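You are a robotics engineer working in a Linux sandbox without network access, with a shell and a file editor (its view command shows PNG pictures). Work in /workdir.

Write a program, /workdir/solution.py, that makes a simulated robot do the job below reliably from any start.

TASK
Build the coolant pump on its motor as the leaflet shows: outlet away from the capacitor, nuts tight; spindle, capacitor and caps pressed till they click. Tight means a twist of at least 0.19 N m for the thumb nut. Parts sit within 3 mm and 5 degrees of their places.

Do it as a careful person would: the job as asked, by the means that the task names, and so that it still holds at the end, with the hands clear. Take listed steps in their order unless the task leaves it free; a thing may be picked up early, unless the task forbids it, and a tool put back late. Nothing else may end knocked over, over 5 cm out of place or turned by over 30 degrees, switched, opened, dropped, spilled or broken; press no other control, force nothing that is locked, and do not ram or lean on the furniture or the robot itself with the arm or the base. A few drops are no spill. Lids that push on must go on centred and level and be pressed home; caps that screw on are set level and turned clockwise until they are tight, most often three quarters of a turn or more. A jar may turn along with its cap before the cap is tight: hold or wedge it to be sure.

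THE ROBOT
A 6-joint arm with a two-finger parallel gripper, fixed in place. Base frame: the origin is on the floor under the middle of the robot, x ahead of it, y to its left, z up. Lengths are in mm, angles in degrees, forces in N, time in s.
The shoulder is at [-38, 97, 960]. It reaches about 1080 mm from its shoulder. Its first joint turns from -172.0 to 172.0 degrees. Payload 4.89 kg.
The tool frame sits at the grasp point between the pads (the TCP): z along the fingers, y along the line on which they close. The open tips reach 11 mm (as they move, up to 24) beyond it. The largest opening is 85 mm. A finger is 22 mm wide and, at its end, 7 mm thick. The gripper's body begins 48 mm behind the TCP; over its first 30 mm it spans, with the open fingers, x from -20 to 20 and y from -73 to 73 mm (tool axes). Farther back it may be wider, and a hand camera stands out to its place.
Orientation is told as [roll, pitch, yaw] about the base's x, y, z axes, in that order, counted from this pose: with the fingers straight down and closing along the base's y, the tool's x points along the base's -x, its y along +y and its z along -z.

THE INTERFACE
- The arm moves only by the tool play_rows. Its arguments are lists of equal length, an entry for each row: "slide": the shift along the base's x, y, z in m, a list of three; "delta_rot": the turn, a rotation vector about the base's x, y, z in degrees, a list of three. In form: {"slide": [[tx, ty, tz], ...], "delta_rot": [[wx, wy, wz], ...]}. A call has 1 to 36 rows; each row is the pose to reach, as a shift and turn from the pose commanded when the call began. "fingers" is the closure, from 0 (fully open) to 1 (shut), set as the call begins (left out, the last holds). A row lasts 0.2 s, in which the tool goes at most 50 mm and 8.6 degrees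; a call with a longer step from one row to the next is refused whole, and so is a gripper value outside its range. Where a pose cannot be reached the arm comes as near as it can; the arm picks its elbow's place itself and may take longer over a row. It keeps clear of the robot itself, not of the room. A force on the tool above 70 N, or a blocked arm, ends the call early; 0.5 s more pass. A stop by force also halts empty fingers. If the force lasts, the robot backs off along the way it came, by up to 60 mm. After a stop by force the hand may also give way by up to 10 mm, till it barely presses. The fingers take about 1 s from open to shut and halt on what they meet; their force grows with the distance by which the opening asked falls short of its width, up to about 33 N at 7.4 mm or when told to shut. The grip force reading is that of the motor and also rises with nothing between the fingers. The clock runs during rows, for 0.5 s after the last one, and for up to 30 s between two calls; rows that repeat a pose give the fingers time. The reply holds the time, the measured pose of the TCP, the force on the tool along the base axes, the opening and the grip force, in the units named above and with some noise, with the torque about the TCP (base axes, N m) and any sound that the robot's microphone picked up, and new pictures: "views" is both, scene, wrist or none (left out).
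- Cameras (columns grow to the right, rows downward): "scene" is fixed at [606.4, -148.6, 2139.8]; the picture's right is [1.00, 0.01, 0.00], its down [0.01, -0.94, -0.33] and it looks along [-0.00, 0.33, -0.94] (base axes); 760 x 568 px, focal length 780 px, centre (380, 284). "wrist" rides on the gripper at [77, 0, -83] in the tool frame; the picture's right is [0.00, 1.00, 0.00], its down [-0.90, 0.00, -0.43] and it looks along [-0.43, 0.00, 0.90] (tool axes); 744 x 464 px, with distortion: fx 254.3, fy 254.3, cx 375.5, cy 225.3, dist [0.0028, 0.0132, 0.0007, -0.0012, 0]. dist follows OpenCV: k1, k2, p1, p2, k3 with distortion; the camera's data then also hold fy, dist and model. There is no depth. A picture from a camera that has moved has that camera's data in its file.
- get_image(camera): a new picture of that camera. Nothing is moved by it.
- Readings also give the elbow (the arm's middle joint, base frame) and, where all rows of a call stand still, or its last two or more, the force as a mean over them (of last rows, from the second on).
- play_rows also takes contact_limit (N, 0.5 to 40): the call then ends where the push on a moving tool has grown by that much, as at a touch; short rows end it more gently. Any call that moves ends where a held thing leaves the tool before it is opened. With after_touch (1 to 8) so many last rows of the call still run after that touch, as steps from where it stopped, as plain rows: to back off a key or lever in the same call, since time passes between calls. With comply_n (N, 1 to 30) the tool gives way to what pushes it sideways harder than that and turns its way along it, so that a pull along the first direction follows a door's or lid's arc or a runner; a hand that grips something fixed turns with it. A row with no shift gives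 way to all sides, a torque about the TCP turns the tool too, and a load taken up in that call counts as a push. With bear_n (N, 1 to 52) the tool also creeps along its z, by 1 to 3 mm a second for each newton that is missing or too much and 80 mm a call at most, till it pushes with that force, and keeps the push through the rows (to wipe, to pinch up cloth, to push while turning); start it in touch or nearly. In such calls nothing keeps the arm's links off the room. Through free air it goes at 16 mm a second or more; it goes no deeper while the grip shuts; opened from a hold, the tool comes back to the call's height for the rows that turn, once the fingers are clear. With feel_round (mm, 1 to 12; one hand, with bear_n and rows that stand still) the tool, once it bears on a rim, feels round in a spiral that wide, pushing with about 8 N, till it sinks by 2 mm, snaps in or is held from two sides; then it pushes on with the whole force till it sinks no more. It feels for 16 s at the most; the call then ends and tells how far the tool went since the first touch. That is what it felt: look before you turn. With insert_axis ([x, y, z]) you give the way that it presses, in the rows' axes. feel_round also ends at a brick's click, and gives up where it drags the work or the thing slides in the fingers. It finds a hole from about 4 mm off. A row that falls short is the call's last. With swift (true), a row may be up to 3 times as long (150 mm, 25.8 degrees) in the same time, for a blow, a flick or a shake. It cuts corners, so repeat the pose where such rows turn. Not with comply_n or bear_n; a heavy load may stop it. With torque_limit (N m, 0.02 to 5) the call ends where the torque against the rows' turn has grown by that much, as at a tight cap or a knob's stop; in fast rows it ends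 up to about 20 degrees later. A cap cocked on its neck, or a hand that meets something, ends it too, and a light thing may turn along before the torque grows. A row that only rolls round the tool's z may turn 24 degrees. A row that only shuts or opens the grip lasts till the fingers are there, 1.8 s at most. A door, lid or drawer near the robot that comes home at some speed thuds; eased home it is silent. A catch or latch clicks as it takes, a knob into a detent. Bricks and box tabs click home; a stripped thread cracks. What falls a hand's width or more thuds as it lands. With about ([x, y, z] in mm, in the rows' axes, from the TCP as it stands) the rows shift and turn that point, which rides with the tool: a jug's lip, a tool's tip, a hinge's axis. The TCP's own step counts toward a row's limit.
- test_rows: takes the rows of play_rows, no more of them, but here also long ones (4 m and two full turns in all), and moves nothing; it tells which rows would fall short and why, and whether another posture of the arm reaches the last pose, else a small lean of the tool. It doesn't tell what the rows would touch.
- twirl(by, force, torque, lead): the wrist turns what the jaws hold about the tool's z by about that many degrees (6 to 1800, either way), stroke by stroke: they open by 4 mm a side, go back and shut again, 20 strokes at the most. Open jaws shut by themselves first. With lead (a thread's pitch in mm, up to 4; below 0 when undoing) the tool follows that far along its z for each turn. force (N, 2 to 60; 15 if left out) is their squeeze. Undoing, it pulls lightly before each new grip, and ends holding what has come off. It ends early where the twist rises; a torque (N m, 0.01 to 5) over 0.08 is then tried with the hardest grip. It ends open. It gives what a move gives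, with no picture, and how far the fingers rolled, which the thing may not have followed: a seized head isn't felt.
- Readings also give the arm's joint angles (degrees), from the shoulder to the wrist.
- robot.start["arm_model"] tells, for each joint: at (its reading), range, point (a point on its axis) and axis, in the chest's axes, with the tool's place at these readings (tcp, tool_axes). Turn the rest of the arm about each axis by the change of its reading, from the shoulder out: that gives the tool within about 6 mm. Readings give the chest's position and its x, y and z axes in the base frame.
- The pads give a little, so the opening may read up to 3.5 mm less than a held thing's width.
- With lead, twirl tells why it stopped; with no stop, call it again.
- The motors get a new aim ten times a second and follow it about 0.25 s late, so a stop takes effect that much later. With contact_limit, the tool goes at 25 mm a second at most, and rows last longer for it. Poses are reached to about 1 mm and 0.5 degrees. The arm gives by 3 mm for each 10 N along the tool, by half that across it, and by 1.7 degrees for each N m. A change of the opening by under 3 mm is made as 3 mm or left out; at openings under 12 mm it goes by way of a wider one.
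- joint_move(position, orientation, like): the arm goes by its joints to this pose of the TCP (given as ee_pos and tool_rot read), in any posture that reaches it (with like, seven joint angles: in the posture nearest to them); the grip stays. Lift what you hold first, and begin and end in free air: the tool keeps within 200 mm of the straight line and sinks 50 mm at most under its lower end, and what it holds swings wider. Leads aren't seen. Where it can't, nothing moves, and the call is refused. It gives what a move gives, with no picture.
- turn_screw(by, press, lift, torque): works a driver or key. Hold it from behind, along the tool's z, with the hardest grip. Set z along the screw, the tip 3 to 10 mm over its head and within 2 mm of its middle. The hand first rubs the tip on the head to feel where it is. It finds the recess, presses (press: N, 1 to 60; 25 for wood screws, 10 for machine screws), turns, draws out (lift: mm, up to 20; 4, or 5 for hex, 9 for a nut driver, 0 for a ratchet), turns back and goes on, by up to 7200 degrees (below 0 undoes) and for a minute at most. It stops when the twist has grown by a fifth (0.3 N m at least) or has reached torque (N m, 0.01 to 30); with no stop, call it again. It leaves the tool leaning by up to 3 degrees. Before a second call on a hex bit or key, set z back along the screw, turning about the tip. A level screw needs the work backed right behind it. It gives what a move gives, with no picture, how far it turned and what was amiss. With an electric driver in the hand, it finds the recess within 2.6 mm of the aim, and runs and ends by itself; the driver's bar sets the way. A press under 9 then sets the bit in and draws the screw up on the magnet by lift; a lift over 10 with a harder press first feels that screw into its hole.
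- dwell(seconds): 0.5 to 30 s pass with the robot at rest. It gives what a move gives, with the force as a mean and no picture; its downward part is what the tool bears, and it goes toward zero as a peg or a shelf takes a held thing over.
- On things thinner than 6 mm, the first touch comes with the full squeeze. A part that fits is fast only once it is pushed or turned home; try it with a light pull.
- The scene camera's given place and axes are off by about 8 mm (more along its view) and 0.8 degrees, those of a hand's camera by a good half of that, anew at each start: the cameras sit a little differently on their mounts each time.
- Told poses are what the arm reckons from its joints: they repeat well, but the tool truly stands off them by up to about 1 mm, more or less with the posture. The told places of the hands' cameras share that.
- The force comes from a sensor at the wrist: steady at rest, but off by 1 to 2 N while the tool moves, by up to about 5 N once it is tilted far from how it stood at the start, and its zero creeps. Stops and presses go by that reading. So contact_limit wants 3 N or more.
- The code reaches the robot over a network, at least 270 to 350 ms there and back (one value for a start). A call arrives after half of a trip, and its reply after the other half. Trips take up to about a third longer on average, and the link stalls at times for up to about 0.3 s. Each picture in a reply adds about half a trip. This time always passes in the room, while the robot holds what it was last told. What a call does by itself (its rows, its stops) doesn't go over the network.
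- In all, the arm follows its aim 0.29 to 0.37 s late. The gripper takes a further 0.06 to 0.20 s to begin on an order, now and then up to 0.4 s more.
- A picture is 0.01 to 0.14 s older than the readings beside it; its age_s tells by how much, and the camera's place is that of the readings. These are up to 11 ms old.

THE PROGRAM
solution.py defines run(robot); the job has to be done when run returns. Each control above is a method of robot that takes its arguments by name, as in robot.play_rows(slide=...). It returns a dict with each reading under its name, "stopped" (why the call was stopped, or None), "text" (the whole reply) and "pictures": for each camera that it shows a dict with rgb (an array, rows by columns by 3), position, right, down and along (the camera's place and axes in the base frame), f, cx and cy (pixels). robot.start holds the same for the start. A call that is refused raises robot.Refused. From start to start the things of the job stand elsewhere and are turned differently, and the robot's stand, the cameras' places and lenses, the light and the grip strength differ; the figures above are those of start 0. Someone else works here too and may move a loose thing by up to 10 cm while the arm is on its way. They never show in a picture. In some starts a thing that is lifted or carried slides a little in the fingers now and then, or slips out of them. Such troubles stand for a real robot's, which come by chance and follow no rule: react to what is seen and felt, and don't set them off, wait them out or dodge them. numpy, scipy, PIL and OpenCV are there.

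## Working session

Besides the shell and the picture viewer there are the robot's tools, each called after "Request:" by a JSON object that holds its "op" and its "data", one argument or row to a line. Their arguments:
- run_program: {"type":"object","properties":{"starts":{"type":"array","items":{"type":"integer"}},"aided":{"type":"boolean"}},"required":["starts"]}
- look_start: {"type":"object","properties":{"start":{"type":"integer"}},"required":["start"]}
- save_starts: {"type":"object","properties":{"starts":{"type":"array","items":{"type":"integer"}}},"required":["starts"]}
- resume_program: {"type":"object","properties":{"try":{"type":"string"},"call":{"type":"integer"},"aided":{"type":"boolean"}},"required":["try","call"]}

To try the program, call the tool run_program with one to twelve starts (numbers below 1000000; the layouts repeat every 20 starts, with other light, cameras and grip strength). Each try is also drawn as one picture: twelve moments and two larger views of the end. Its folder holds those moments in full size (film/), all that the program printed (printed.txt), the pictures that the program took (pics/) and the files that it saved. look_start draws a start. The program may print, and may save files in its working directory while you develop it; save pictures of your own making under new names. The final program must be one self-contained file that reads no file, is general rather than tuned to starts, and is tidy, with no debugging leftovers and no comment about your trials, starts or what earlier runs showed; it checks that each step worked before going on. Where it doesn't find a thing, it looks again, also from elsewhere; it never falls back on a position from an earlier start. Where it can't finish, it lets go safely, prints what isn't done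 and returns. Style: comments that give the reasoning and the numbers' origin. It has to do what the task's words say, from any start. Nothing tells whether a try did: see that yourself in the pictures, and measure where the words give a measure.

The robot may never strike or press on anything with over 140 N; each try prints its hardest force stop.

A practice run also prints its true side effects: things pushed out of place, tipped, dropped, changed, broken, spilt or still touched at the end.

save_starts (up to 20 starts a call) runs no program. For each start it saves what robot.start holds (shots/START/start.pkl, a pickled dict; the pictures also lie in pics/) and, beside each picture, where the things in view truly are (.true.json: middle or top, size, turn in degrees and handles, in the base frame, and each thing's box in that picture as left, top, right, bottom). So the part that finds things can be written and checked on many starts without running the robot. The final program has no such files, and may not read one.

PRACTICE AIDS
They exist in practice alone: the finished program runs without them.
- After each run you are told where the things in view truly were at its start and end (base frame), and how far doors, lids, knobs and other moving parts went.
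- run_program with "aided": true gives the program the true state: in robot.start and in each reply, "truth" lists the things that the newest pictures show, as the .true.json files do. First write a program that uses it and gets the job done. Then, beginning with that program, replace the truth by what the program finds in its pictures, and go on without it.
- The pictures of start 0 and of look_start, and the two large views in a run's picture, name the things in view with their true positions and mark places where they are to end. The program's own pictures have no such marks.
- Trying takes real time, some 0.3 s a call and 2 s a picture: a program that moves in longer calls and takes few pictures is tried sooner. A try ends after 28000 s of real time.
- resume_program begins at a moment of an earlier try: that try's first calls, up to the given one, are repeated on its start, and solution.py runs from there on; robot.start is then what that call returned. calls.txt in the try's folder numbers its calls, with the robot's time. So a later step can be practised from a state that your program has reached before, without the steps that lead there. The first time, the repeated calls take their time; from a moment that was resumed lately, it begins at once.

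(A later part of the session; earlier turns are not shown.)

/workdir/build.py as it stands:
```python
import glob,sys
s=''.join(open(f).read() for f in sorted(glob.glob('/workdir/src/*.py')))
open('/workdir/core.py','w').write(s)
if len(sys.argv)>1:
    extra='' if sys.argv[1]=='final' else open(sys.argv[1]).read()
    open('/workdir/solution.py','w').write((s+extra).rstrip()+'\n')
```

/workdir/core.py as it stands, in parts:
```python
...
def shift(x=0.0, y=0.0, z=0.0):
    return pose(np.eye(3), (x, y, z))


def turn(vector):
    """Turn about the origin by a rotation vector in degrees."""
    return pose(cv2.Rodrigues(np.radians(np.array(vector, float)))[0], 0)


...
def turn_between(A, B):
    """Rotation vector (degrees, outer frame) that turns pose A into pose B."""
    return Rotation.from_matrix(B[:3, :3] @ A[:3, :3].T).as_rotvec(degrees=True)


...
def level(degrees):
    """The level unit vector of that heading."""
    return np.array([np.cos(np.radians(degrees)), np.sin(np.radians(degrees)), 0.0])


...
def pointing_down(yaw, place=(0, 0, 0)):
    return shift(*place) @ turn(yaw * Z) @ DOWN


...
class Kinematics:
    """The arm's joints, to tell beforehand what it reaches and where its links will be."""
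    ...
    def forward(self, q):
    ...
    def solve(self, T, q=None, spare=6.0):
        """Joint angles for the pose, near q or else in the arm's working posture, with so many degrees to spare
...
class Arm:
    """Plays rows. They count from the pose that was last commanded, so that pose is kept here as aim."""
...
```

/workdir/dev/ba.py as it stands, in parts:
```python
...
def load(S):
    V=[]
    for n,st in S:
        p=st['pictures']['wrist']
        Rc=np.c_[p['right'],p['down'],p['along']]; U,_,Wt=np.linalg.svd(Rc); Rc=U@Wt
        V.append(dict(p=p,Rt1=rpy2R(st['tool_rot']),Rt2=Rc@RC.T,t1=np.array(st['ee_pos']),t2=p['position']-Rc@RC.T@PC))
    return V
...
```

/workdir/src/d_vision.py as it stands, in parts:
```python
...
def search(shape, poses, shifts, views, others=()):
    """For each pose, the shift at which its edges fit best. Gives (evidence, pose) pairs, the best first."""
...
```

Request:
{"op": "run_program", "data": {
  "starts": [11,12,13,14,15,16,17,18,19],
  "aided": true
}}

```text
start 11: the program ran to its end; ended at 190 s after 41 calls; force stops 0; side effects: none; picture: runs/022_start11/film.png
truly, at the start (base frame, mm): pump motor middle [510.0, 410.0, 816.0], turned -53.0 degrees; magnet can middle [317.0, 327.0, 760.0], turned -149.0 degrees; thrust washer middle [342.0, 472.0, 761.0], turned -43.0 degrees; magnet impeller middle [375.0, 754.0, 758.0], turned 85.0 degrees; thrust washer middle [298.0, 512.0, 761.0], turned -43.0 degrees; casing seal middle [357.0, 642.0, 762.0], turned -43.0 degrees; pump casing middle [828.0, 256.0, 787.0], turned -176.0 degrees; ceramic spindle middle [383.0, 516.0, 782.0], turned -43.0 degrees; thumb nut middle [672.0, 50.0, 747.0], turned 18.0 degrees; thumb nut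 middle [621.0, 322.0, 747.0], turned 12.0 degrees; thumb nut middle [683.0, 418.0, 747.0], turned 68.0 degrees; thumb nut middle [530.0, 185.0, 747.0], turned -41.0 degrees; port cap middle [569.0, 130.0, 748.0], turned 168.0 degrees; port cap middle [494.0, 255.0, 748.0], turned 132.0 degrees; motor capacitor middle [237.0, 559.0, 762.0], turned 141.0 degrees; parts board middle [736.0, 221.0, 748.0], turned -49.0 degrees
truly, at the end (base frame, mm): pump motor middle [510.0, 410.0, 816.0], turned -53.0 degrees; magnet can middle [317.0, 327.0, 760.0], turned -149.0 degrees; thrust washer middle [342.0, 472.0, 761.0], turned -43.0 degrees; magnet impeller middle [375.0, 754.0, 758.0], turned 85.0 degrees; thrust washer middle [298.0, 512.0, 761.0], turned -43.0 degrees; casing seal middle [357.0, 642.0, 762.0], turned -43.0 degrees; pump casing middle [828.0, 256.0, 787.0], turned -176.0 degrees; ceramic spindle middle [383.0, 516.0, 782.0], turned -43.0 degrees; thumb nut middle [672.0, 50.0, 747.0], turned 18.0 degrees; thumb nut middle [621.0, 322.0, 747.0], turned 12.0 degrees; thumb nut middle [683.0, 418.0, 747.0], turned 68.0 degrees; thumb nut middle [530.0, 185.0, 747.0], turned -41.0 degrees; port cap middle [569.0, 130.0, 748.0], turned 168.0 degrees; port cap middle [494.0, 255.0, 748.0], turned 132.0 degrees; motor capacitor middle [237.0, 559.0, 762.0], turned 141.0 degrees; parts board middle [349.0, 567.0, 761.0], turned -43.0 degrees
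survey 16 t 69.4 real 51 43 [521.  396.7 740.1] -53.254635190692035
t 189.8 real 118 108 pics 34 calls 41

start 12: the program crashed; ended at 38 s after 11 calls; force stops 0; side effects: none; picture: runs/022_start12/film.png
truly, at the start (base frame, mm): pump motor middle [481.0, 295.0, 816.0], turned -48.0 degrees; magnet can middle [180.0, 544.0, 770.0], turned 125.0 degrees; thrust washer middle [247.0, 419.0, 761.0], turned -65.0 degrees; magnet impeller middle [544.0, 431.0, 758.0], turned 18.0 degrees; thrust washer middle [222.0, 474.0, 761.0], turned -65.0 degrees; casing seal middle [326.0, 571.0, 762.0], turned -65.0 degrees; pump casing middle [785.0, 183.0, 787.0], turned 39.0 degrees; ceramic spindle middle [302.0, 444.0, 782.0], turned -65.0 degrees; thumb nut middle [616.0, 378.0, 747.0], turned -116.0 degrees; thumb nut middle [711.0, 57.0, 757.0], turned -116.0 degrees; thumb nut middle [624.0, 243.0, 757.0], turned -97.0 degrees; thumb nut middle [781.0, 21.0, 747.0], turned -94.0 degrees; port cap middle [606.0, 62.0, 758.0], turned 109.0 degrees; port cap middle [550.0, 89.0, 758.0], turned 166.0 degrees; motor capacitor middle [214.0, 697.0, 753.0], turned 103.0 degrees; parts board middle [290.0, 505.0, 761.0], turned -65.0 degrees
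truly, at the end (base frame, mm): pump motor middle [481.0, 295.0, 816.0], turned -48.0 degrees; magnet can middle [180.0, 544.0, 770.0], turned 125.0 degrees; thrust washer middle [247.0, 419.0, 761.0], turned -65.0 degrees; magnet impeller middle [544.0, 431.0, 758.0], turned 18.0 degrees; thrust washer middle [222.0, 474.0, 761.0], turned -65.0 degrees; casing seal middle [326.0, 571.0, 762.0], turned -65.0 degrees; pump casing middle [785.0, 183.0, 787.0], turned 39.0 degrees; ceramic spindle middle [302.0, 444.0, 782.0], turned -65.0 degrees; thumb nut middle [616.0, 378.0, 747.0], turned -116.0 degrees; thumb nut middle [711.0, 57.0, 757.0], turned -116.0 degrees; thumb nut middle [624.0, 243.0, 757.0], turned -97.0 degrees; thumb nut middle [781.0, 21.0, 747.0], turned -94.0 degrees; port cap middle [606.0, 62.0, 758.0], turned 109.0 degrees; port cap middle [550.0, 89.0, 758.0], turned 166.0 degrees; motor capacitor middle [214.0, 697.0, 753.0], turned 103.0 degrees; parts board middle [290.0, 505.0, 761.0], turned -65.0 degrees
Traceback (most recent call last):
  File "solution.py", line 1216, in run
    rec.tag='survey'; s.survey(); print('survey',len(rec.shots),'t',s.arm.reply['t'],'real',round(time.time()-t),round(rec.wall),s.bench.pump.pose[:3,3],heading(s.bench.pump.pose[:3,0]))
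                      ~~~~~~~~^^
  File "solution.py", line 1176, in survey
    views = self.tour(radii)
  File "solution.py", line 1149, in tour
    views.append(self.look(stations.pop(min(useful, key=lambda k: norm(stations[k] - self.arm.aim)))))
                 ~~~~~~~~~^^^^^^^^^^^^^^^^^^^^^^^^^^^^^^^^^^^^^^^^^^^^^^^^^^^^^^^^^^^^^^^^^^^^^^^^^^^
  File "solution.py", line 1136, in look
    self.goto(T, views="wrist")
    ~~~~~~~~~^^^^^^^^^^^^^^^^^^
  File "solution.py", line 1124, in goto
    arm.follow(fast or [T], last=None if slow else last)
    ~~~~~~~~~~^^^^^^^^^^^^^^^^^^^^^^^^^^^^^^^^^^^^^^^^^^
  File "solution.py", line 993, in follow
    if self.play(rows, **options, **({} if poses else last or {})):
       ~~~~~~~~~^^^^^^^^^^^^^^^^^^^^^^^^^^^^^^^^^^^^^^^^^^^^^^^^^^
  File "solution.py", line 981, in play
    raise Trouble("the arm did not get there: " + (stop or "out of reach"))
<run_path>.Trouble: the arm did not get there: out of reach

start 13: the program ran to its end; ended at 241 s after 49 calls; force stops 0; side effects: none; picture: runs/022_start13/film.png
truly, at the start (base frame, mm): pump motor middle [496.0, 341.0, 816.0], turned -50.0 degrees; magnet can middle [479.0, 554.0, 760.0], turned 117.0 degrees; thrust washer middle [280.0, 482.0, 761.0], turned -54.0 degrees; magnet impeller middle [395.0, 436.0, 758.0], turned 32.0 degrees; thrust washer middle [244.0, 530.0, 761.0], turned -54.0 degrees; casing seal middle [327.0, 646.0, 762.0], turned -54.0 degrees; pump casing middle [704.0, -50.0, 781.0], turned -36.0 degrees; ceramic spindle middle [328.0, 517.0, 782.0], turned -54.0 degrees; thumb nut middle [720.0, 56.0, 757.0], turned 13.0 degrees; thumb nut middle [412.0, 180.0, 747.0], turned -82.0 degrees; thumb nut middle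 [308.0, 297.0, 747.0], turned -166.0 degrees; thumb nut middle [496.0, 172.0, 747.0], turned 139.0 degrees; port cap middle [751.0, 98.0, 758.0], turned 47.0 degrees; port cap middle [626.0, 188.0, 758.0], turned -63.0 degrees; motor capacitor middle [378.0, 610.0, 762.0], turned 24.0 degrees; parts board middle [305.0, 574.0, 761.0], turned -54.0 degrees
truly, at the end (base frame, mm): pump motor middle [496.0, 341.0, 816.0], turned -50.0 degrees; magnet can middle [479.0, 554.0, 760.0], turned 117.0 degrees; thrust washer middle [280.0, 482.0, 761.0], turned -54.0 degrees; magnet impeller middle [395.0, 436.0, 758.0], turned 32.0 degrees; thrust washer middle [244.0, 530.0, 761.0], turned -54.0 degrees; casing seal middle [327.0, 646.0, 762.0], turned -54.0 degrees; pump casing middle [704.0, -50.0, 781.0], turned -36.0 degrees; ceramic spindle middle [328.0, 517.0, 782.0], turned -54.0 degrees; thumb nut middle [720.0, 56.0, 757.0], turned 13.0 degrees; thumb nut middle [412.0, 180.0, 747.0], turned -82.0 degrees; thumb nut middle [308.0, 297.0, 747.0], turned -166.0 degrees; thumb nut middle [496.0, 172.0, 747.0], turned 139.0 degrees; port cap middle [751.0, 98.0, 758.0], turned 47.0 degrees; port cap middle [626.0, 188.0, 758.0], turned -63.0 degrees; motor capacitor middle [378.0, 610.0, 762.0], turned 24.0 degrees; parts board middle [305.0, 574.0, 761.0], turned -54.0 degrees
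survey 17 t 75.8 real 61 47 [507.3 327.7 740.5] -49.6597919135425
t 241.0 real 150 133 pics 41 calls 49

start 14: the program ran to its end; ended at 214 s after 46 calls; force stops 0; side effects: none; picture: runs/022_start14/film.png
truly, at the start (base frame, mm): pump motor middle [396.0, 348.0, 816.0], turned -179.0 degrees; magnet can middle [118.0, 382.0, 760.0], turned -3.0 degrees; thrust washer middle [168.0, 424.0, 761.0], turned -41.0 degrees; magnet impeller middle [298.0, 619.0, 758.0], turned -30.0 degrees; thrust washer middle [123.0, 463.0, 761.0], turned -41.0 degrees; casing seal middle [177.0, 595.0, 762.0], turned -41.0 degrees; pump casing middle [681.0, 137.0, 787.0], turned -157.0 degrees; ceramic spindle middle [207.0, 469.0, 782.0], turned -41.0 degrees; thumb nut middle [506.0, 44.0, 747.0], turned -90.0 degrees; thumb nut middle [298.0, 221.0, 747.0], turned 80.0 degrees; thumb nut middle [578.0, 10.0, 751.0], turned -74.0 degrees; thumb nut middle [413.0, 129.0, 747.0], turned 82.0 degrees; port cap middle [511.0, 245.0, 754.0], turned 119.0 degrees; port cap middle [645.0, 338.0, 753.0], turned -125.0 degrees; motor capacitor middle [58.0, 569.0, 758.0], turned 139.0 degrees; parts board middle [614.0, 174.0, 748.0], turned -52.0 degrees
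truly, at the end (base frame, mm): pump motor middle [396.0, 348.0, 816.0], turned -179.0 degrees; magnet can middle [118.0, 382.0, 760.0], turned -3.0 degrees; thrust washer middle [168.0, 424.0, 761.0], turned -41.0 degrees; magnet impeller middle [298.0, 619.0, 758.0], turned -30.0 degrees; thrust washer middle [123.0, 463.0, 761.0], turned -41.0 degrees; casing seal middle [177.0, 595.0, 762.0], turned -41.0 degrees; pump casing middle [681.0, 137.0, 787.0], turned -157.0 degrees; ceramic spindle middle [207.0, 469.0, 782.0], turned -41.0 degrees; thumb nut middle [506.0, 44.0, 747.0], turned -90.0 degrees; thumb nut middle [298.0, 221.0, 747.0], turned 80.0 degrees; thumb nut middle [578.0, 10.0, 751.0], turned -74.0 degrees; thumb nut middle [413.0, 129.0, 747.0], turned 82.0 degrees; port cap middle [511.0, 245.0, 754.0], turned 119.0 degrees; port cap middle [645.0, 338.0, 753.0], turned -125.0 degrees; motor capacitor middle [58.0, 569.0, 758.0], turned 139.0 degrees; parts board middle [172.0, 520.0, 761.0], turned -41.0 degrees
survey 19 t 80.0 real 66 49 [378.5 348.1 740.1] -179.3761738527664
t 213.6 real 139 120 pics 40 calls 46

start 15: the program ran to its end; ended at 192 s after 39 calls; force stops 0; side effects: none; picture: runs/022_start15/film.png
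truly, at the start (base frame, mm): pump motor middle [531.0, 518.0, 816.0], turned 46.0 degrees; magnet can middle [393.0, 400.0, 760.0], turned 15.0 degrees; thrust washer middle [296.0, 510.0, 761.0], turned -51.0 degrees; magnet impeller middle [230.0, 768.0, 758.0], turned -158.0 degrees; thrust washer middle [258.0, 556.0, 761.0], turned -51.0 degrees; casing seal middle [335.0, 676.0, 762.0], turned -51.0 degrees; pump casing middle [840.0, 297.0, 787.0], turned -123.0 degrees; ceramic spindle middle [343.0, 547.0, 782.0], turned -51.0 degrees; thumb nut middle [612.0, 424.0, 747.0], turned 79.0 degrees; thumb nut middle [660.0, 305.0, 758.0], turned -25.0 degrees; thumb nut middle [738.0, 192.0, 757.0], turned -56.0 degrees; thumb nut middle [491.0, 307.0, 747.0], turned -83.0 degrees; port cap middle [613.0, 110.0, 748.0], turned 157.0 degrees; port cap middle [537.0, 330.0, 748.0], turned 130.0 degrees; motor capacitor middle [250.0, 668.0, 762.0], turned 145.0 degrees; parts board middle [741.0, 281.0, 748.0], turned -31.0 degrees
truly, at the end (base frame, mm): pump motor middle [531.0, 518.0, 816.0], turned 46.0 degrees; magnet can middle [393.0, 400.0, 760.0], turned 15.0 degrees; thrust washer middle [296.0, 510.0, 761.0], turned -51.0 degrees; magnet impeller middle [230.0, 768.0, 758.0], turned -158.0 degrees; thrust washer middle [258.0, 556.0, 761.0], turned -51.0 degrees; casing seal middle [335.0, 676.0, 762.0], turned -51.0 degrees; pump casing middle [840.0, 297.0, 787.0], turned -123.0 degrees; ceramic spindle middle [343.0, 547.0, 782.0], turned -51.0 degrees; thumb nut middle [612.0, 424.0, 747.0], turned 79.0 degrees; thumb nut middle [660.0, 305.0, 758.0], turned -25.0 degrees; thumb nut middle [738.0, 192.0, 757.0], turned -56.0 degrees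; thumb nut middle [491.0, 307.0, 747.0], turned -83.0 degrees; port cap middle [613.0, 110.0, 748.0], turned 157.0 degrees; port cap middle [537.0, 330.0, 748.0], turned 130.0 degrees; motor capacitor middle [250.0, 668.0, 762.0], turned 145.0 degrees; parts board middle [317.0, 603.0, 761.0], turned -51.0 degrees
survey 16 t 71.7 real 57 43 [543.4 531.2 740. ] 45.978854132413645
t 191.9 real 125 108 pics 34 calls 39

start 16: the program ran to its end; ended at 114 s after 23 calls; force stops 0; side effects: none; picture: runs/022_start16/film.png
truly, at the start (base frame, mm): pump motor middle [518.0, 500.0, 816.0], turned 25.0 degrees; magnet can middle [375.0, 858.0, 760.0], turned -92.0 degrees; thrust washer middle [362.0, 598.0, 761.0], turned -52.0 degrees; magnet impeller middle [281.0, 588.0, 758.0], turned -179.0 degrees; thrust washer middle [325.0, 646.0, 761.0], turned -52.0 degrees; casing seal middle [403.0, 764.0, 762.0], turned -52.0 degrees; pump casing middle [871.0, 191.0, 777.0], turned -141.0 degrees; ceramic spindle middle [409.0, 635.0, 782.0], turned -52.0 degrees; thumb nut middle [675.0, 431.0, 747.0], turned 150.0 degrees; thumb nut middle [607.0, 296.0, 757.0], turned 32.0 degrees; thumb nut middle [653.0, 165.0, 747.0], turned -126.0 degrees; thumb nut middle [699.0, 244.0, 757.0], turned 11.0 degrees; port cap middle [755.0, 366.0, 758.0], turned -160.0 degrees; port cap middle [725.0, 552.0, 748.0], turned 54.0 degrees; motor capacitor middle [371.0, 459.0, 752.0], turned -111.0 degrees; parts board middle [735.0, 311.0, 748.0], turned -45.0 degrees
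truly, at the end (base frame, mm): pump motor middle [518.0, 500.0, 816.0], turned 25.0 degrees; magnet can middle [375.0, 858.0, 760.0], turned -92.0 degrees; thrust washer middle [362.0, 598.0, 761.0], turned -52.0 degrees; magnet impeller middle [281.0, 588.0, 758.0], turned -179.0 degrees; thrust washer middle [325.0, 646.0, 761.0], turned -52.0 degrees; casing seal middle [403.0, 764.0, 762.0], turned -52.0 degrees; pump casing middle [871.0, 191.0, 777.0], turned -141.0 degrees; ceramic spindle middle [409.0, 635.0, 782.0], turned -52.0 degrees; thumb nut middle [607.0, 296.0, 757.0], turned 32.0 degrees; thumb nut middle [653.0, 165.0, 747.0], turned -126.0 degrees; port cap middle [725.0, 552.0, 748.0], turned 54.0 degrees; motor capacitor middle [371.0, 459.0, 752.0], turned -111.0 degrees; parts board middle [384.0, 692.0, 761.0], turned -52.0 degrees; leaflet middle [761.0, 774.0, 873.0], turned -53.0 degrees
survey 14 t 67.4 real 51 40 [533.9 508.1 739.8] 24.854683960736942
t 114.2 real 78 66 pics 20 calls 23

start 17: the program ran to its end; ended at 144 s after 30 calls; force stops 0; side effects: none; picture: runs/022_start17/film.png
truly, at the start (base frame, mm): pump motor middle [472.0, 365.0, 816.0], turned 131.0 degrees; magnet can middle [381.0, 672.0, 760.0], turned 174.0 degrees; thrust washer middle [228.0, 479.0, 761.0], turned -67.0 degrees; magnet impeller middle [534.0, 483.0, 758.0], turned 87.0 degrees; thrust washer middle [205.0, 534.0, 761.0], turned -67.0 degrees; casing seal middle [311.0, 628.0, 762.0], turned -67.0 degrees; pump casing middle [682.0, 318.0, 787.0], turned 130.0 degrees; ceramic spindle middle [283.0, 502.0, 782.0], turned -67.0 degrees; thumb nut middle [314.0, 355.0, 747.0], turned 126.0 degrees; thumb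 nut middle [716.0, 141.0, 757.0], turned 18.0 degrees; thumb nut middle [626.0, -23.0, 747.0], turned -169.0 degrees; thumb nut middle [481.0, 130.0, 747.0], turned 53.0 degrees; port cap middle [664.0, 193.0, 758.0], turned 151.0 degrees; port cap middle [412.0, 194.0, 748.0], turned -170.0 degrees; motor capacitor middle [457.0, 499.0, 753.0], turned -38.0 degrees; parts board middle [665.0, 170.0, 748.0], turned -45.0 degrees
truly, at the end (base frame, mm): pump motor middle [472.0, 365.0, 816.0], turned 131.0 degrees; magnet can middle [381.0, 672.0, 760.0], turned 174.0 degrees; thrust washer middle [228.0, 479.0, 761.0], turned -67.0 degrees; magnet impeller middle [534.0, 483.0, 758.0], turned 87.0 degrees; thrust washer middle [205.0, 534.0, 761.0], turned -67.0 degrees; casing seal middle [311.0, 628.0, 762.0], turned -67.0 degrees; pump casing middle [682.0, 318.0, 787.0], turned 130.0 degrees; ceramic spindle middle [283.0, 502.0, 782.0], turned -67.0 degrees; thumb nut middle [314.0, 355.0, 747.0], turned 126.0 degrees; thumb nut middle [481.0, 130.0, 747.0], turned 53.0 degrees; port cap middle [412.0, 194.0, 748.0], turned -170.0 degrees; motor capacitor middle [457.0, 499.0, 753.0], turned -38.0 degrees; parts board middle [273.0, 563.0, 761.0], turned -67.0 degrees; leaflet middle [649.0, 642.0, 873.0], turned -45.0 degrees
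survey 18 t 78.7 real 63 48 [460.6 377.9 740.2] 131.06678077723262
t 143.2 real 100 84 pics 27 calls 30

start 18: the program ran to its end; ended at 155 s after 31 calls; force stops 0; side effects: none; picture: runs/022_start18/film.png
truly, at the start (base frame, mm): pump motor middle [497.0, 340.0, 816.0], turned 16.0 degrees; magnet can middle [546.0, 538.0, 760.0], turned -46.0 degrees; thrust washer middle [350.0, 488.0, 761.0], turned -54.0 degrees; magnet impeller middle [345.0, 770.0, 758.0], turned -134.0 degrees; thrust washer middle [315.0, 537.0, 761.0], turned -54.0 degrees; casing seal middle [397.0, 653.0, 762.0], turned -54.0 degrees; pump casing middle [856.0, 234.0, 787.0], turned 6.0 degrees; ceramic spindle middle [399.0, 524.0, 782.0], turned -54.0 degrees; thumb nut middle [595.0, 605.0, 747.0], turned 28.0 degrees; thumb nut middle [694.0, 497.0, 747.0], turned -104.0 degrees; thumb nut middle [568.0, 196.0, 747.0], turned -91.0 degrees; thumb nut middle [668.0, 447.0, 747.0], turned -19.0 degrees; port cap middle [763.0, 436.0, 748.0], turned 29.0 degrees; port cap middle [781.0, 133.0, 758.0], turned 72.0 degrees; motor capacitor middle [454.0, 516.0, 762.0], turned -38.0 degrees; parts board middle [375.0, 581.0, 761.0], turned -54.0 degrees
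truly, at the end (base frame, mm): pump motor middle [497.0, 340.0, 816.0], turned 16.0 degrees; magnet can middle [546.0, 538.0, 760.0], turned -46.0 degrees; thrust washer middle [350.0, 488.0, 761.0], turned -54.0 degrees; magnet impeller middle [345.0, 770.0, 758.0], turned -134.0 degrees; thrust washer middle [315.0, 537.0, 761.0], turned -54.0 degrees; casing seal middle [397.0, 653.0, 762.0], turned -54.0 degrees; pump casing middle [856.0, 234.0, 787.0], turned 6.0 degrees; ceramic spindle middle [399.0, 524.0, 782.0], turned -54.0 degrees; thumb nut middle [595.0, 605.0, 747.0], turned 28.0 degrees; thumb nut middle [694.0, 497.0, 747.0], turned -104.0 degrees; thumb nut middle [568.0, 196.0, 747.0], turned -91.0 degrees; thumb nut middle [668.0, 447.0, 747.0], turned -19.0 degrees; port cap middle [763.0, 436.0, 748.0], turned 29.0 degrees; port cap middle [781.0, 133.0, 758.0], turned 72.0 degrees; motor capacitor middle [454.0, 516.0, 762.0], turned -38.0 degrees; parts board middle [375.0, 581.0, 761.0], turned -54.0 degrees
survey 15 t 70.7 real 56 43 [513.6 343.1 739.7] 16.253245365020742
t 155.0 real 104 90 pics 27 calls 31

start 19: the program ran to its end; ended at 159 s after 34 calls; force stops 0; side effects: none; picture: runs/022_start19/film.png
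truly, at the start (base frame, mm): pump motor middle [393.0, 379.0, 816.0], turned -49.0 degrees; magnet can middle [185.0, 419.0, 760.0], turned -23.0 degrees; thrust washer middle [227.0, 474.0, 761.0], turned -43.0 degrees; magnet impeller middle [100.0, 475.0, 758.0], turned -35.0 degrees; thrust washer middle [183.0, 515.0, 761.0], turned -43.0 degrees; casing seal middle [242.0, 644.0, 762.0], turned -43.0 degrees; pump casing middle [600.0, 274.0, 787.0], turned 50.0 degrees; ceramic spindle middle [268.0, 518.0, 782.0], turned -43.0 degrees; thumb nut middle [239.0, 356.0, 747.0], turned 114.0 degrees; thumb nut middle [457.0, 159.0, 757.0], turned 54.0 degrees; thumb nut middle [319.0, 196.0, 747.0], turned -172.0 degrees; thumb nut middle [262.0, 302.0, 747.0], turned -75.0 degrees; port cap middle [428.0, 225.0, 748.0], turned -69.0 degrees; port cap middle [749.0, 67.0, 748.0], turned 61.0 degrees; motor capacitor middle [102.0, 653.0, 753.0], turned 12.0 degrees; parts board middle [594.0, 170.0, 748.0], turned -45.0 degrees
truly, at the end (base frame, mm): pump motor middle [393.0, 379.0, 816.0], turned -49.0 degrees; magnet impeller middle [100.0, 475.0, 758.0], turned -35.0 degrees; thrust washer middle [183.0, 515.0, 761.0], turned -43.0 degrees; casing seal middle [242.0, 644.0, 762.0], turned -43.0 degrees; pump casing middle [600.0, 274.0, 787.0], turned 50.0 degrees; ceramic spindle middle [268.0, 518.0, 782.0], turned -43.0 degrees; thumb nut middle [457.0, 159.0, 757.0], turned 54.0 degrees; thumb nut middle [319.0, 196.0, 747.0], turned -172.0 degrees; thumb nut middle [262.0, 302.0, 747.0], turned -75.0 degrees; port cap middle [428.0, 225.0, 748.0], turned -69.0 degrees; port cap middle [749.0, 67.0, 748.0], turned 61.0 degrees; motor capacitor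 middle [102.0, 653.0, 753.0], turned 12.0 degrees; parts board middle [234.0, 570.0, 761.0], turned -43.0 degrees; stock carton middle [339.0, 933.0, 770.0], turned -42.0 degrees
survey 18 t 77.3 real 59 49 [403.9 366.2 740. ] -48.993920340340345
t 158.5 real 107 95 pics 30 calls 34
```

```bash
cd /workdir; cat runs/022_start12/calls.txt | cut -c1-300; python3 - <<'E'
import sys; sys.path.insert(0,'/workdir')
from dev.tools import *
np.set_printoptions(precision=1,suppress=True,linewidth=160)
S=pickle.load(open('runs/022_start12/shots.pkl','rb'))
for t,n,r in S: print(n,r['ee_pos'],r['tool_rot'],r['joint angles'],[l for l in r['text'].split('\n') if 'reach' in l])
E
```

```text
1 3.9 s play_rows
2 6.9 s play_rows
3 10.0 s play_rows
4 13.0 s play_rows
5 16.3 s play_rows
6 20.0 s play_rows
7 23.7 s play_rows
8 27.4 s play_rows
9 31.1 s play_rows
10 34.4 s play_rows
11 37.5 s play_rows
1 [252.9, 439.5, 1050.3] [0.1, -0.1, 66.2] [50.0, -2.8, 0.0, 106.4, 103.6, 89.9, -16.2] []
2 [403.5, 334.6, 1050.3] [-0.1, 0.0, 44.5] [28.1, -2.8, 0.0, 106.4, 103.6, 90.1, -16.4] []
3 [504.0, 182.2, 1050.4] [0.2, 0.0, 22.6] [6.0, -2.7, 0.0, 106.3, 103.6, 89.8, -16.6] []
4 [540.0, 2.2, 1050.4] [0.0, 0.1, 0.6] [-15.9, -2.7, 0.0, 106.2, 103.5, 90.0, -16.5] []
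5 [779.4, 4.1, 1049.9] [0.0, 0.1, 0.6] [-10.4, 30.7, 0.0, 64.2, 94.8, 90.0, -11.0] []
6 [726.1, 273.0, 1050.4] [0.1, -0.1, 22.4] [11.5, 30.6, 0.0, 64.4, 95.1, 89.9, -10.9] []
7 [574.8, 502.7, 1050.2] [-0.2, -0.2, 44.2] [33.6, 30.5, 0.0, 64.5, 95.3, 90.1, -10.6] []
8 [349.0, 659.2, 1050.3] [0.1, 0.1, 66.1] [55.6, 30.7, 0.0, 64.1, 94.8, 90.0, -10.5] []
9 [80.8, 719.9, 1050.2] [-0.2, 0.1, 88.2] [77.7, 30.7, 0.0, 64.2, 94.9, 90.3, -10.5] []
10 [73.3, 480.0, 1050.4] [-0.3, 0.0, 88.2] [72.3, -2.7, 0.0, 106.3, 103.6, 90.3, -15.9] []
11 [163.8, 376.9, 1050.2] [0.2, -0.2, 73.2] [54.4, -16.1, 0.0, 117.3, 101.3, 89.7, -18.8] ["out of reach, approached as far as the arm can: row 9 (row 9: the arm would meet the robot's body; short by 26.0 mm and 3.0 degrees)"]
```

View /workdir/runs/022_start12/film.png

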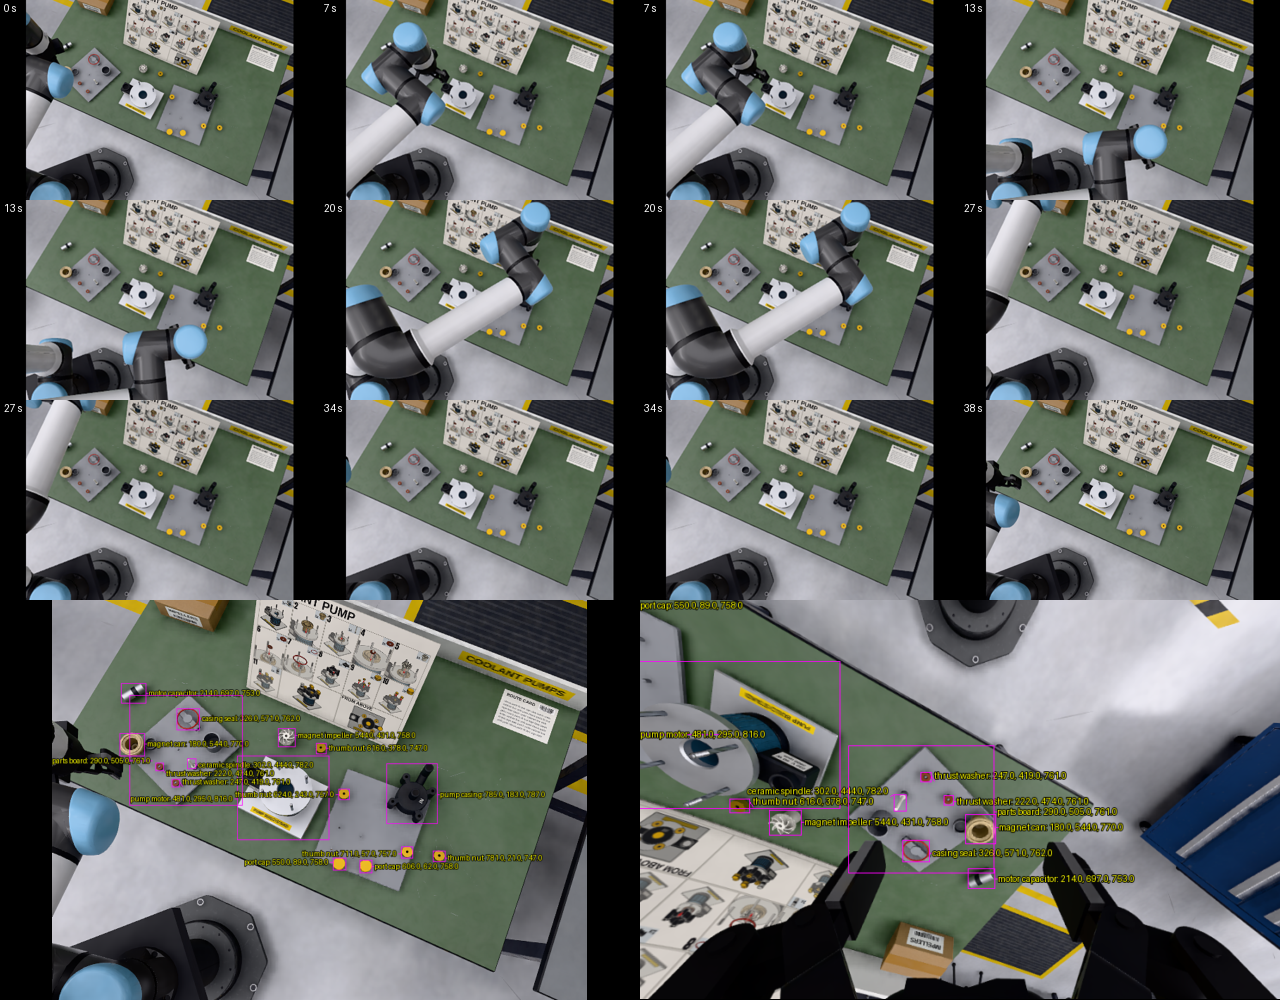

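```bash
cd /workdir; cat > dev/d_x.py <<'E'
import re
def run(robot):
    a=Arm(robot); base=np.array([60,0,0.]); first=True
    for h in (0,22,45,68,90):
        for z in (770,850,930,1000,1050):
            out=[]
            for yaw,tilt in ((0,0),(90,0),(165,0),(-90,0),(0,45),(0,-45)):
                def P(r): return shift(*(base+r*level(h)+z*Z))@turn(-tilt*level(h+90))@pointing_down(h+yaw)
                rs=list(range(560,190,-15))
                mid=pointing_down(45+yaw/2,base+600*level(45)+1000*Z)
                poses=[mid]+[P(r) for r in rs]
                r=robot.test_rows(slide=[((T-a.aim)[:3,3]/1000).tolist() for T in poses],delta_rot=[turn_between(a.aim,T).tolist() for T in poses])
                if first: print(r.keys(),r['text'][:900]); first=False
                m=re.search(r'row (\d+): ([^;]*);',r['text'])
                out.append((yaw,tilt,rs[int(m[1])-2] if m else None,m[2][-16:] if m else ''))
            print(h,z,' | '.join(f'{y},{t}: {r} {w}' for y,t,r,w in out))
E
python3 build.py dev/d_x.py
```

```text
(no output)
```

Request:
{"op": "run_program", "data": {
  "starts": [12],
  "aided": true
}}

```text
start 12: the program ran to its end; ended at 56 s after 150 calls; force stops 0; side effects: none; picture: runs/023_start12/film.png
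truly, at the start (base frame, mm): pump motor middle [481.0, 295.0, 816.0], turned -48.0 degrees; magnet can middle [180.0, 544.0, 770.0], turned 125.0 degrees; thrust washer middle [247.0, 419.0, 761.0], turned -65.0 degrees; magnet impeller middle [544.0, 431.0, 758.0], turned 18.0 degrees; thrust washer middle [222.0, 474.0, 761.0], turned -65.0 degrees; casing seal middle [326.0, 571.0, 762.0], turned -65.0 degrees; pump casing middle [785.0, 183.0, 787.0], turned 39.0 degrees; ceramic spindle middle [302.0, 444.0, 782.0], turned -65.0 degrees; thumb nut middle [616.0, 378.0, 747.0], turned -116.0 degrees; thumb nut middle [711.0, 57.0, 757.0], turned -116.0 degrees; thumb nut middle [624.0, 243.0, 757.0], turned -97.0 degrees; thumb nut middle [781.0, 21.0, 747.0], turned -94.0 degrees; port cap middle [606.0, 62.0, 758.0], turned 109.0 degrees; port cap middle [550.0, 89.0, 758.0], turned 166.0 degrees; motor capacitor middle [214.0, 697.0, 753.0], turned 103.0 degrees; parts board middle [290.0, 505.0, 761.0], turned -65.0 degrees
truly, at the end (base frame, mm): pump motor middle [481.0, 295.0, 816.0], turned -48.0 degrees; magnet can middle [180.0, 544.0, 770.0], turned 125.0 degrees; thrust washer middle [247.0, 419.0, 761.0], turned -65.0 degrees; magnet impeller middle [544.0, 431.0, 758.0], turned 18.0 degrees; thrust washer middle [222.0, 474.0, 761.0], turned -65.0 degrees; casing seal middle [326.0, 571.0, 762.0], turned -65.0 degrees; pump casing middle [785.0, 183.0, 787.0], turned 39.0 degrees; ceramic spindle middle [302.0, 444.0, 782.0], turned -65.0 degrees; thumb nut middle [616.0, 378.0, 747.0], turned -116.0 degrees; thumb nut middle [711.0, 57.0, 757.0], turned -116.0 degrees; thumb nut middle [624.0, 243.0, 757.0], turned -97.0 degrees; thumb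 nut middle [781.0, 21.0, 747.0], turned -94.0 degrees; port cap middle [606.0, 62.0, 758.0], turned 109.0 degrees; port cap middle [550.0, 89.0, 758.0], turned 166.0 degrees; motor capacitor middle [214.0, 697.0, 753.0], turned 103.0 degrees; parts board middle [290.0, 505.0, 761.0], turned -65.0 degrees
y | 0,-45: None 
22 1050 0,0: None  | 90,0: None  | 165,0: 560 at the shoulder) | -90,0: None  | 0,45: 290 rom this posture | 0,-45: None 
45 770 0,0: 260 the robot's body | 90,0: 260 the robot's body | 165,0: 560 at the shoulder) | -90,0: 260 the robot's body | 0,45: 425 the robot's body | 0,-45: None 
45 850 0,0: 215 the robot's body | 90,0: 215 the robot's body | 165,0: 560 at the shoulder) | -90,0: 215 the robot's body | 0,45: 425 the robot's body | 0,-45: None 
45 930 0,0: None  | 90,0: None  | 165,0: 560 at the shoulder) | -90,0: None  | 0,45: 410 the robot's body | 0,-45: None 
45 1000 0,0: None  | 90,0: None  | 165,0: 560 at the shoulder) | -90,0: None  | 0,45: 305 the robot's body | 0,-45: None 
45 1050 0,0: None  | 90,0: None  | 165,0: 560 at the shoulder) | -90,0: None  | 0,45: 290 rom this posture | 0,-45: None 
68 770 0,0: 260 the robot's body | 90,0: 260 the robot's body | 165,0: 560 at the shoulder) | -90,0: 260 the robot's body | 0,45: 425 the robot's body | 0,-45: None 
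68 850 0,0: 260 the robot's body | 90,0: 260 the robot's body | 165,0: 560 at the shoulder) | -90,0: 260 the robot's body | 0,45: 425 the robot's body | 0,-45: None 
68 930 0,0: 335 the robot's body | 90,0: 335 the robot's body | 165,0: 560 at the shoulder) | -90,0: 335 the robot's body | 0,45: 410 the robot's body | 0,-45: None 
68 1000 0,0: 365 the robot's body | 90,0: 365 the robot's body | 165,0: 560 at the shoulder) | -90,0: 365 the robot's body | 0,45: 425 the robot's body | 0,-45: None 
68 1050 0,0: 380 the robot's body | 90,0: 380 the robot's body | 165,0: 560 at the shoulder) | -90,0: 380 the robot's body | 0,45: 470 the robot's body | 0,-45: None 
90 770 0,0: 260 the robot's body | 90,0: 560 at the shoulder) | 165,0: 560 at the shoulder) | -90,0: 260 the robot's body | 0,45: 425 the robot's body | 0,-45: None 
90 850 0,0: 275 the robot's body | 90,0: 560 at the shoulder) | 165,0: 560 at the shoulder) | -90,0: 275 the robot's body | 0,45: 425 the robot's body | 0,-45: None 
90 930 0,0: 335 the robot's body | 90,0: 560 at the shoulder) | 165,0: 560 at the shoulder) | -90,0: 335 the robot's body | 0,45: 410 the robot's body | 0,-45: None 
90 1000 0,0: 365 the robot's body | 90,0: 560 at the shoulder) | 165,0: 560 at the shoulder) | -90,0: 365 the robot's body | 0,45: 440 the robot's body | 0,-45: None 
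90 1050 0,0: 380 the robot's body | 90,0: 560 at the shoulder) | 165,0: 560 at the shoulder) | -90,0: 380 the robot's body | 0,45: 470 the robot's body | 0,-45: None
```

```bash
cd /workdir; head -14 runs/023_start12/printed.txt | cut -c1-420; python3 - <<'E'
import sys; sys.path.insert(0,'/workdir')
from dev.tools import *
np.set_printoptions(precision=1,suppress=True,linewidth=160)
K=Kinematics(pickle.load(open('shots/12/start.pkl','rb'))); base=np.array([60,0,0.])
for h,z,tilt,r in ((68,850,0,260),(68,930,0,335),(68,1000,0,365),(68,1050,0,380),(90,850,0,275),(90,930,0,335),(90,1050,0,380),(68,1000,45,425),(68,1050,45,470),(45,1050,0,200),(45,770,0,260),(45,850,0,215),(45,770,45,425),(45,930,45,410),(45,1000,45,305)):
    T=shift(*(base+r*level(h)+z*Z))@turn(-tilt*level(h+90))@pointing_down(h); q=K.solve(T,spare=-20)
    print(h,z,tilt,r,q, None if q is None else (K.forward(q)[1][2],K.forward(q)[1][3]))
E
```

```text
dict_keys(['stopped', 'text', 'would fall short', 'truth', 'pictures']) would fall short: row 22, 23, 24, 25, 26 (row 22: the arm would meet the robot's body; short by 13.0 mm and 0.0 degrees; another posture of the arm reaches the last pose)
0 770 0,0: 260 the robot's body | 90,0: 260 the robot's body | 165,0: 560 at the shoulder) | -90,0: 260 the robot's body | 0,45: 425 the robot's body | 0,-45: None 
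0 850 0,0: 215 the robot's body | 90,0: 215 the robot's body | 165,0: 560 at the shoulder) | -90,0: 215 the robot's body | 0,45: 425 the robot's body | 0,-45: None 
0 930 0,0: None  | 90,0: None  | 165,0: 560 at the shoulder) | -90,0: None  | 0,45: 410 the robot's body | 0,-45: None 
0 1000 0,0: None  | 90,0: None  | 165,0: 560 at the shoulder) | -90,0: None  | 0,45: 305 the robot's body | 0,-45: None 
0 1050 0,0: None  | 90,0: None  | 165,0: 560 at the shoulder) | -90,0: None  | 0,45: 290 rom this posture | 0,-45: None 
22 770 0,0: 260 the robot's body | 90,0: 260 the robot's body | 165,0: 560 at the shoulder) | -90,0: 260 the robot's body | 0,45: 425 the robot's body | 0,-45: None 
22 850 0,0: 215 the robot's body | 90,0: 215 the robot's body | 165,0: 560 at the shoulder) | -90,0: 215 the robot's body | 0,45: 425 the robot's body | 0,-45: None 
22 930 0,0: None  | 90,0: None  | 165,0: 560 at the shoulder) | -90,0: None  | 0,45: 410 the robot's body | 0,-45: None 
22 1000 0,0: None  | 90,0: None  | 165,0: 560 at the shoulder) | -90,0: None  | 0,45: 305 the robot's body | 0,-45: None 
22 1050 0,0: None  | 90,0: None  | 165,0: 560 at the shoulder) | -90,0: None  | 0,45: 290 rom this posture | 0,-45: None 
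45 770 0,0: 260 the robot's body | 90,0: 260 the robot's body | 165,0: 560 at the shoulder) | -90,0: 260 the robot's body | 0,45: 425 the robot's body | 0,-45: None 
45 850 0,0: 215 the robot's body | 90,0: 215 the robot's body | 165,0: 560 at the shoulder) | -90,0: 215 the robot's body | 0,45: 425 the robot's body | 0,-45: None 
45 930 0,0: None  | 90,0: None  | 165,0: 560 at the shoulder) | -90,0: None  | 0,45: 410 the robot's body | 0,-45: None 
68 850 0 260 [ 37.  -24.2 154.9 130.7  90.  -31. ] (array([ -83.6,  -99.5, 1347.4]), array([ 154. ,   79.5, 1092.1]))
68 930 0 335 [ 44.4 -18.6 137.7 119.1  90.  -23.6] (array([ -41.8,  -90.1, 1362.7]), array([ 202.9,  149.8, 1172.1]))
68 1000 0 365 [ 46.5 -18.2 126.3 108.1  90.  -21.5] (array([ -36.7,  -91.7, 1363.5]), array([ 220. ,  178.5, 1242.1]))
68 1050 0 380 [ 47.4 -17.7 118.4 100.7  90.  -20.6] (array([ -32.9,  -90.6, 1364.7]), array([ 228.1,  192.8, 1292.1]))
90 850 0 275 [ 60.9 -20.3 153.1 132.8  90.  -29.1] (array([ -17.8, -125.2, 1358.6]), array([ 122.3,  125.9, 1092.1]))
90 930 0 335 [ 66.4 -18.6 137.7 119.1  90.  -23.6] (array([  -0.7, -121.6, 1362.7]), array([ 136.3,  192.4, 1172.1]))
90 1050 0 380 [ 69.4 -17.7 118.4 100.7  90.  -20.6] (array([   7.8, -118.8, 1364.7]), array([ 143.6,  241.7, 1292.1]))
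68 1000 45 425 [ 36.2 -23.2 151.7 168.9  68.1 -23.7] (array([ -79.1,  -93. , 1350.7]), array([ 168.5,   87.9, 1106.4]))
68 1050 45 470 [ 41.4 -19.4 141.1 163.6  71.5 -19.5] (array([ -50.3,  -87.9, 1360.9]), array([ 199.9,  132.4, 1154.6]))
45 1050 0 200 [  3.  -52.4 131.7  79.3  90.  -42. ] (array([-276.5,  -10.6, 1219.4]), array([ 108.2,    9.4, 1292.1]))
45 770 0 260 [ 14.    0.2 161.8 162.   90.  -31. ] (array([  59.9,    7.1, 1384.9]), array([ 177.5,   36.4, 1012.1]))
45 850 0 215 [  6.5 -39.8 159.5 119.7  90.  -38.5] (array([-211.3,  -23.9, 1286.3]), array([ 127.1,   14.5, 1092.1]))
45 770 45 425 [ 13.2  53.6 157.5 251.4  68.1 -23.7] (array([ 391.3,   84.6, 1212.3]), array([194.3,  38.5, 876.5]))
45 930 45 410 [ 10.9  -9.8 160.3 190.2  66.6 -25.6] (array([ -12.1,   -6.8, 1378.7]), array([ 177.3,   29.6, 1037.4]))
45 1000 45 305 [-41.5 -90.2 148.4  61.7  45.1 -85.1] (array([-253.6,  286.9,  958.7]), array([  -4.1,   65.9, 1165.1]))
```

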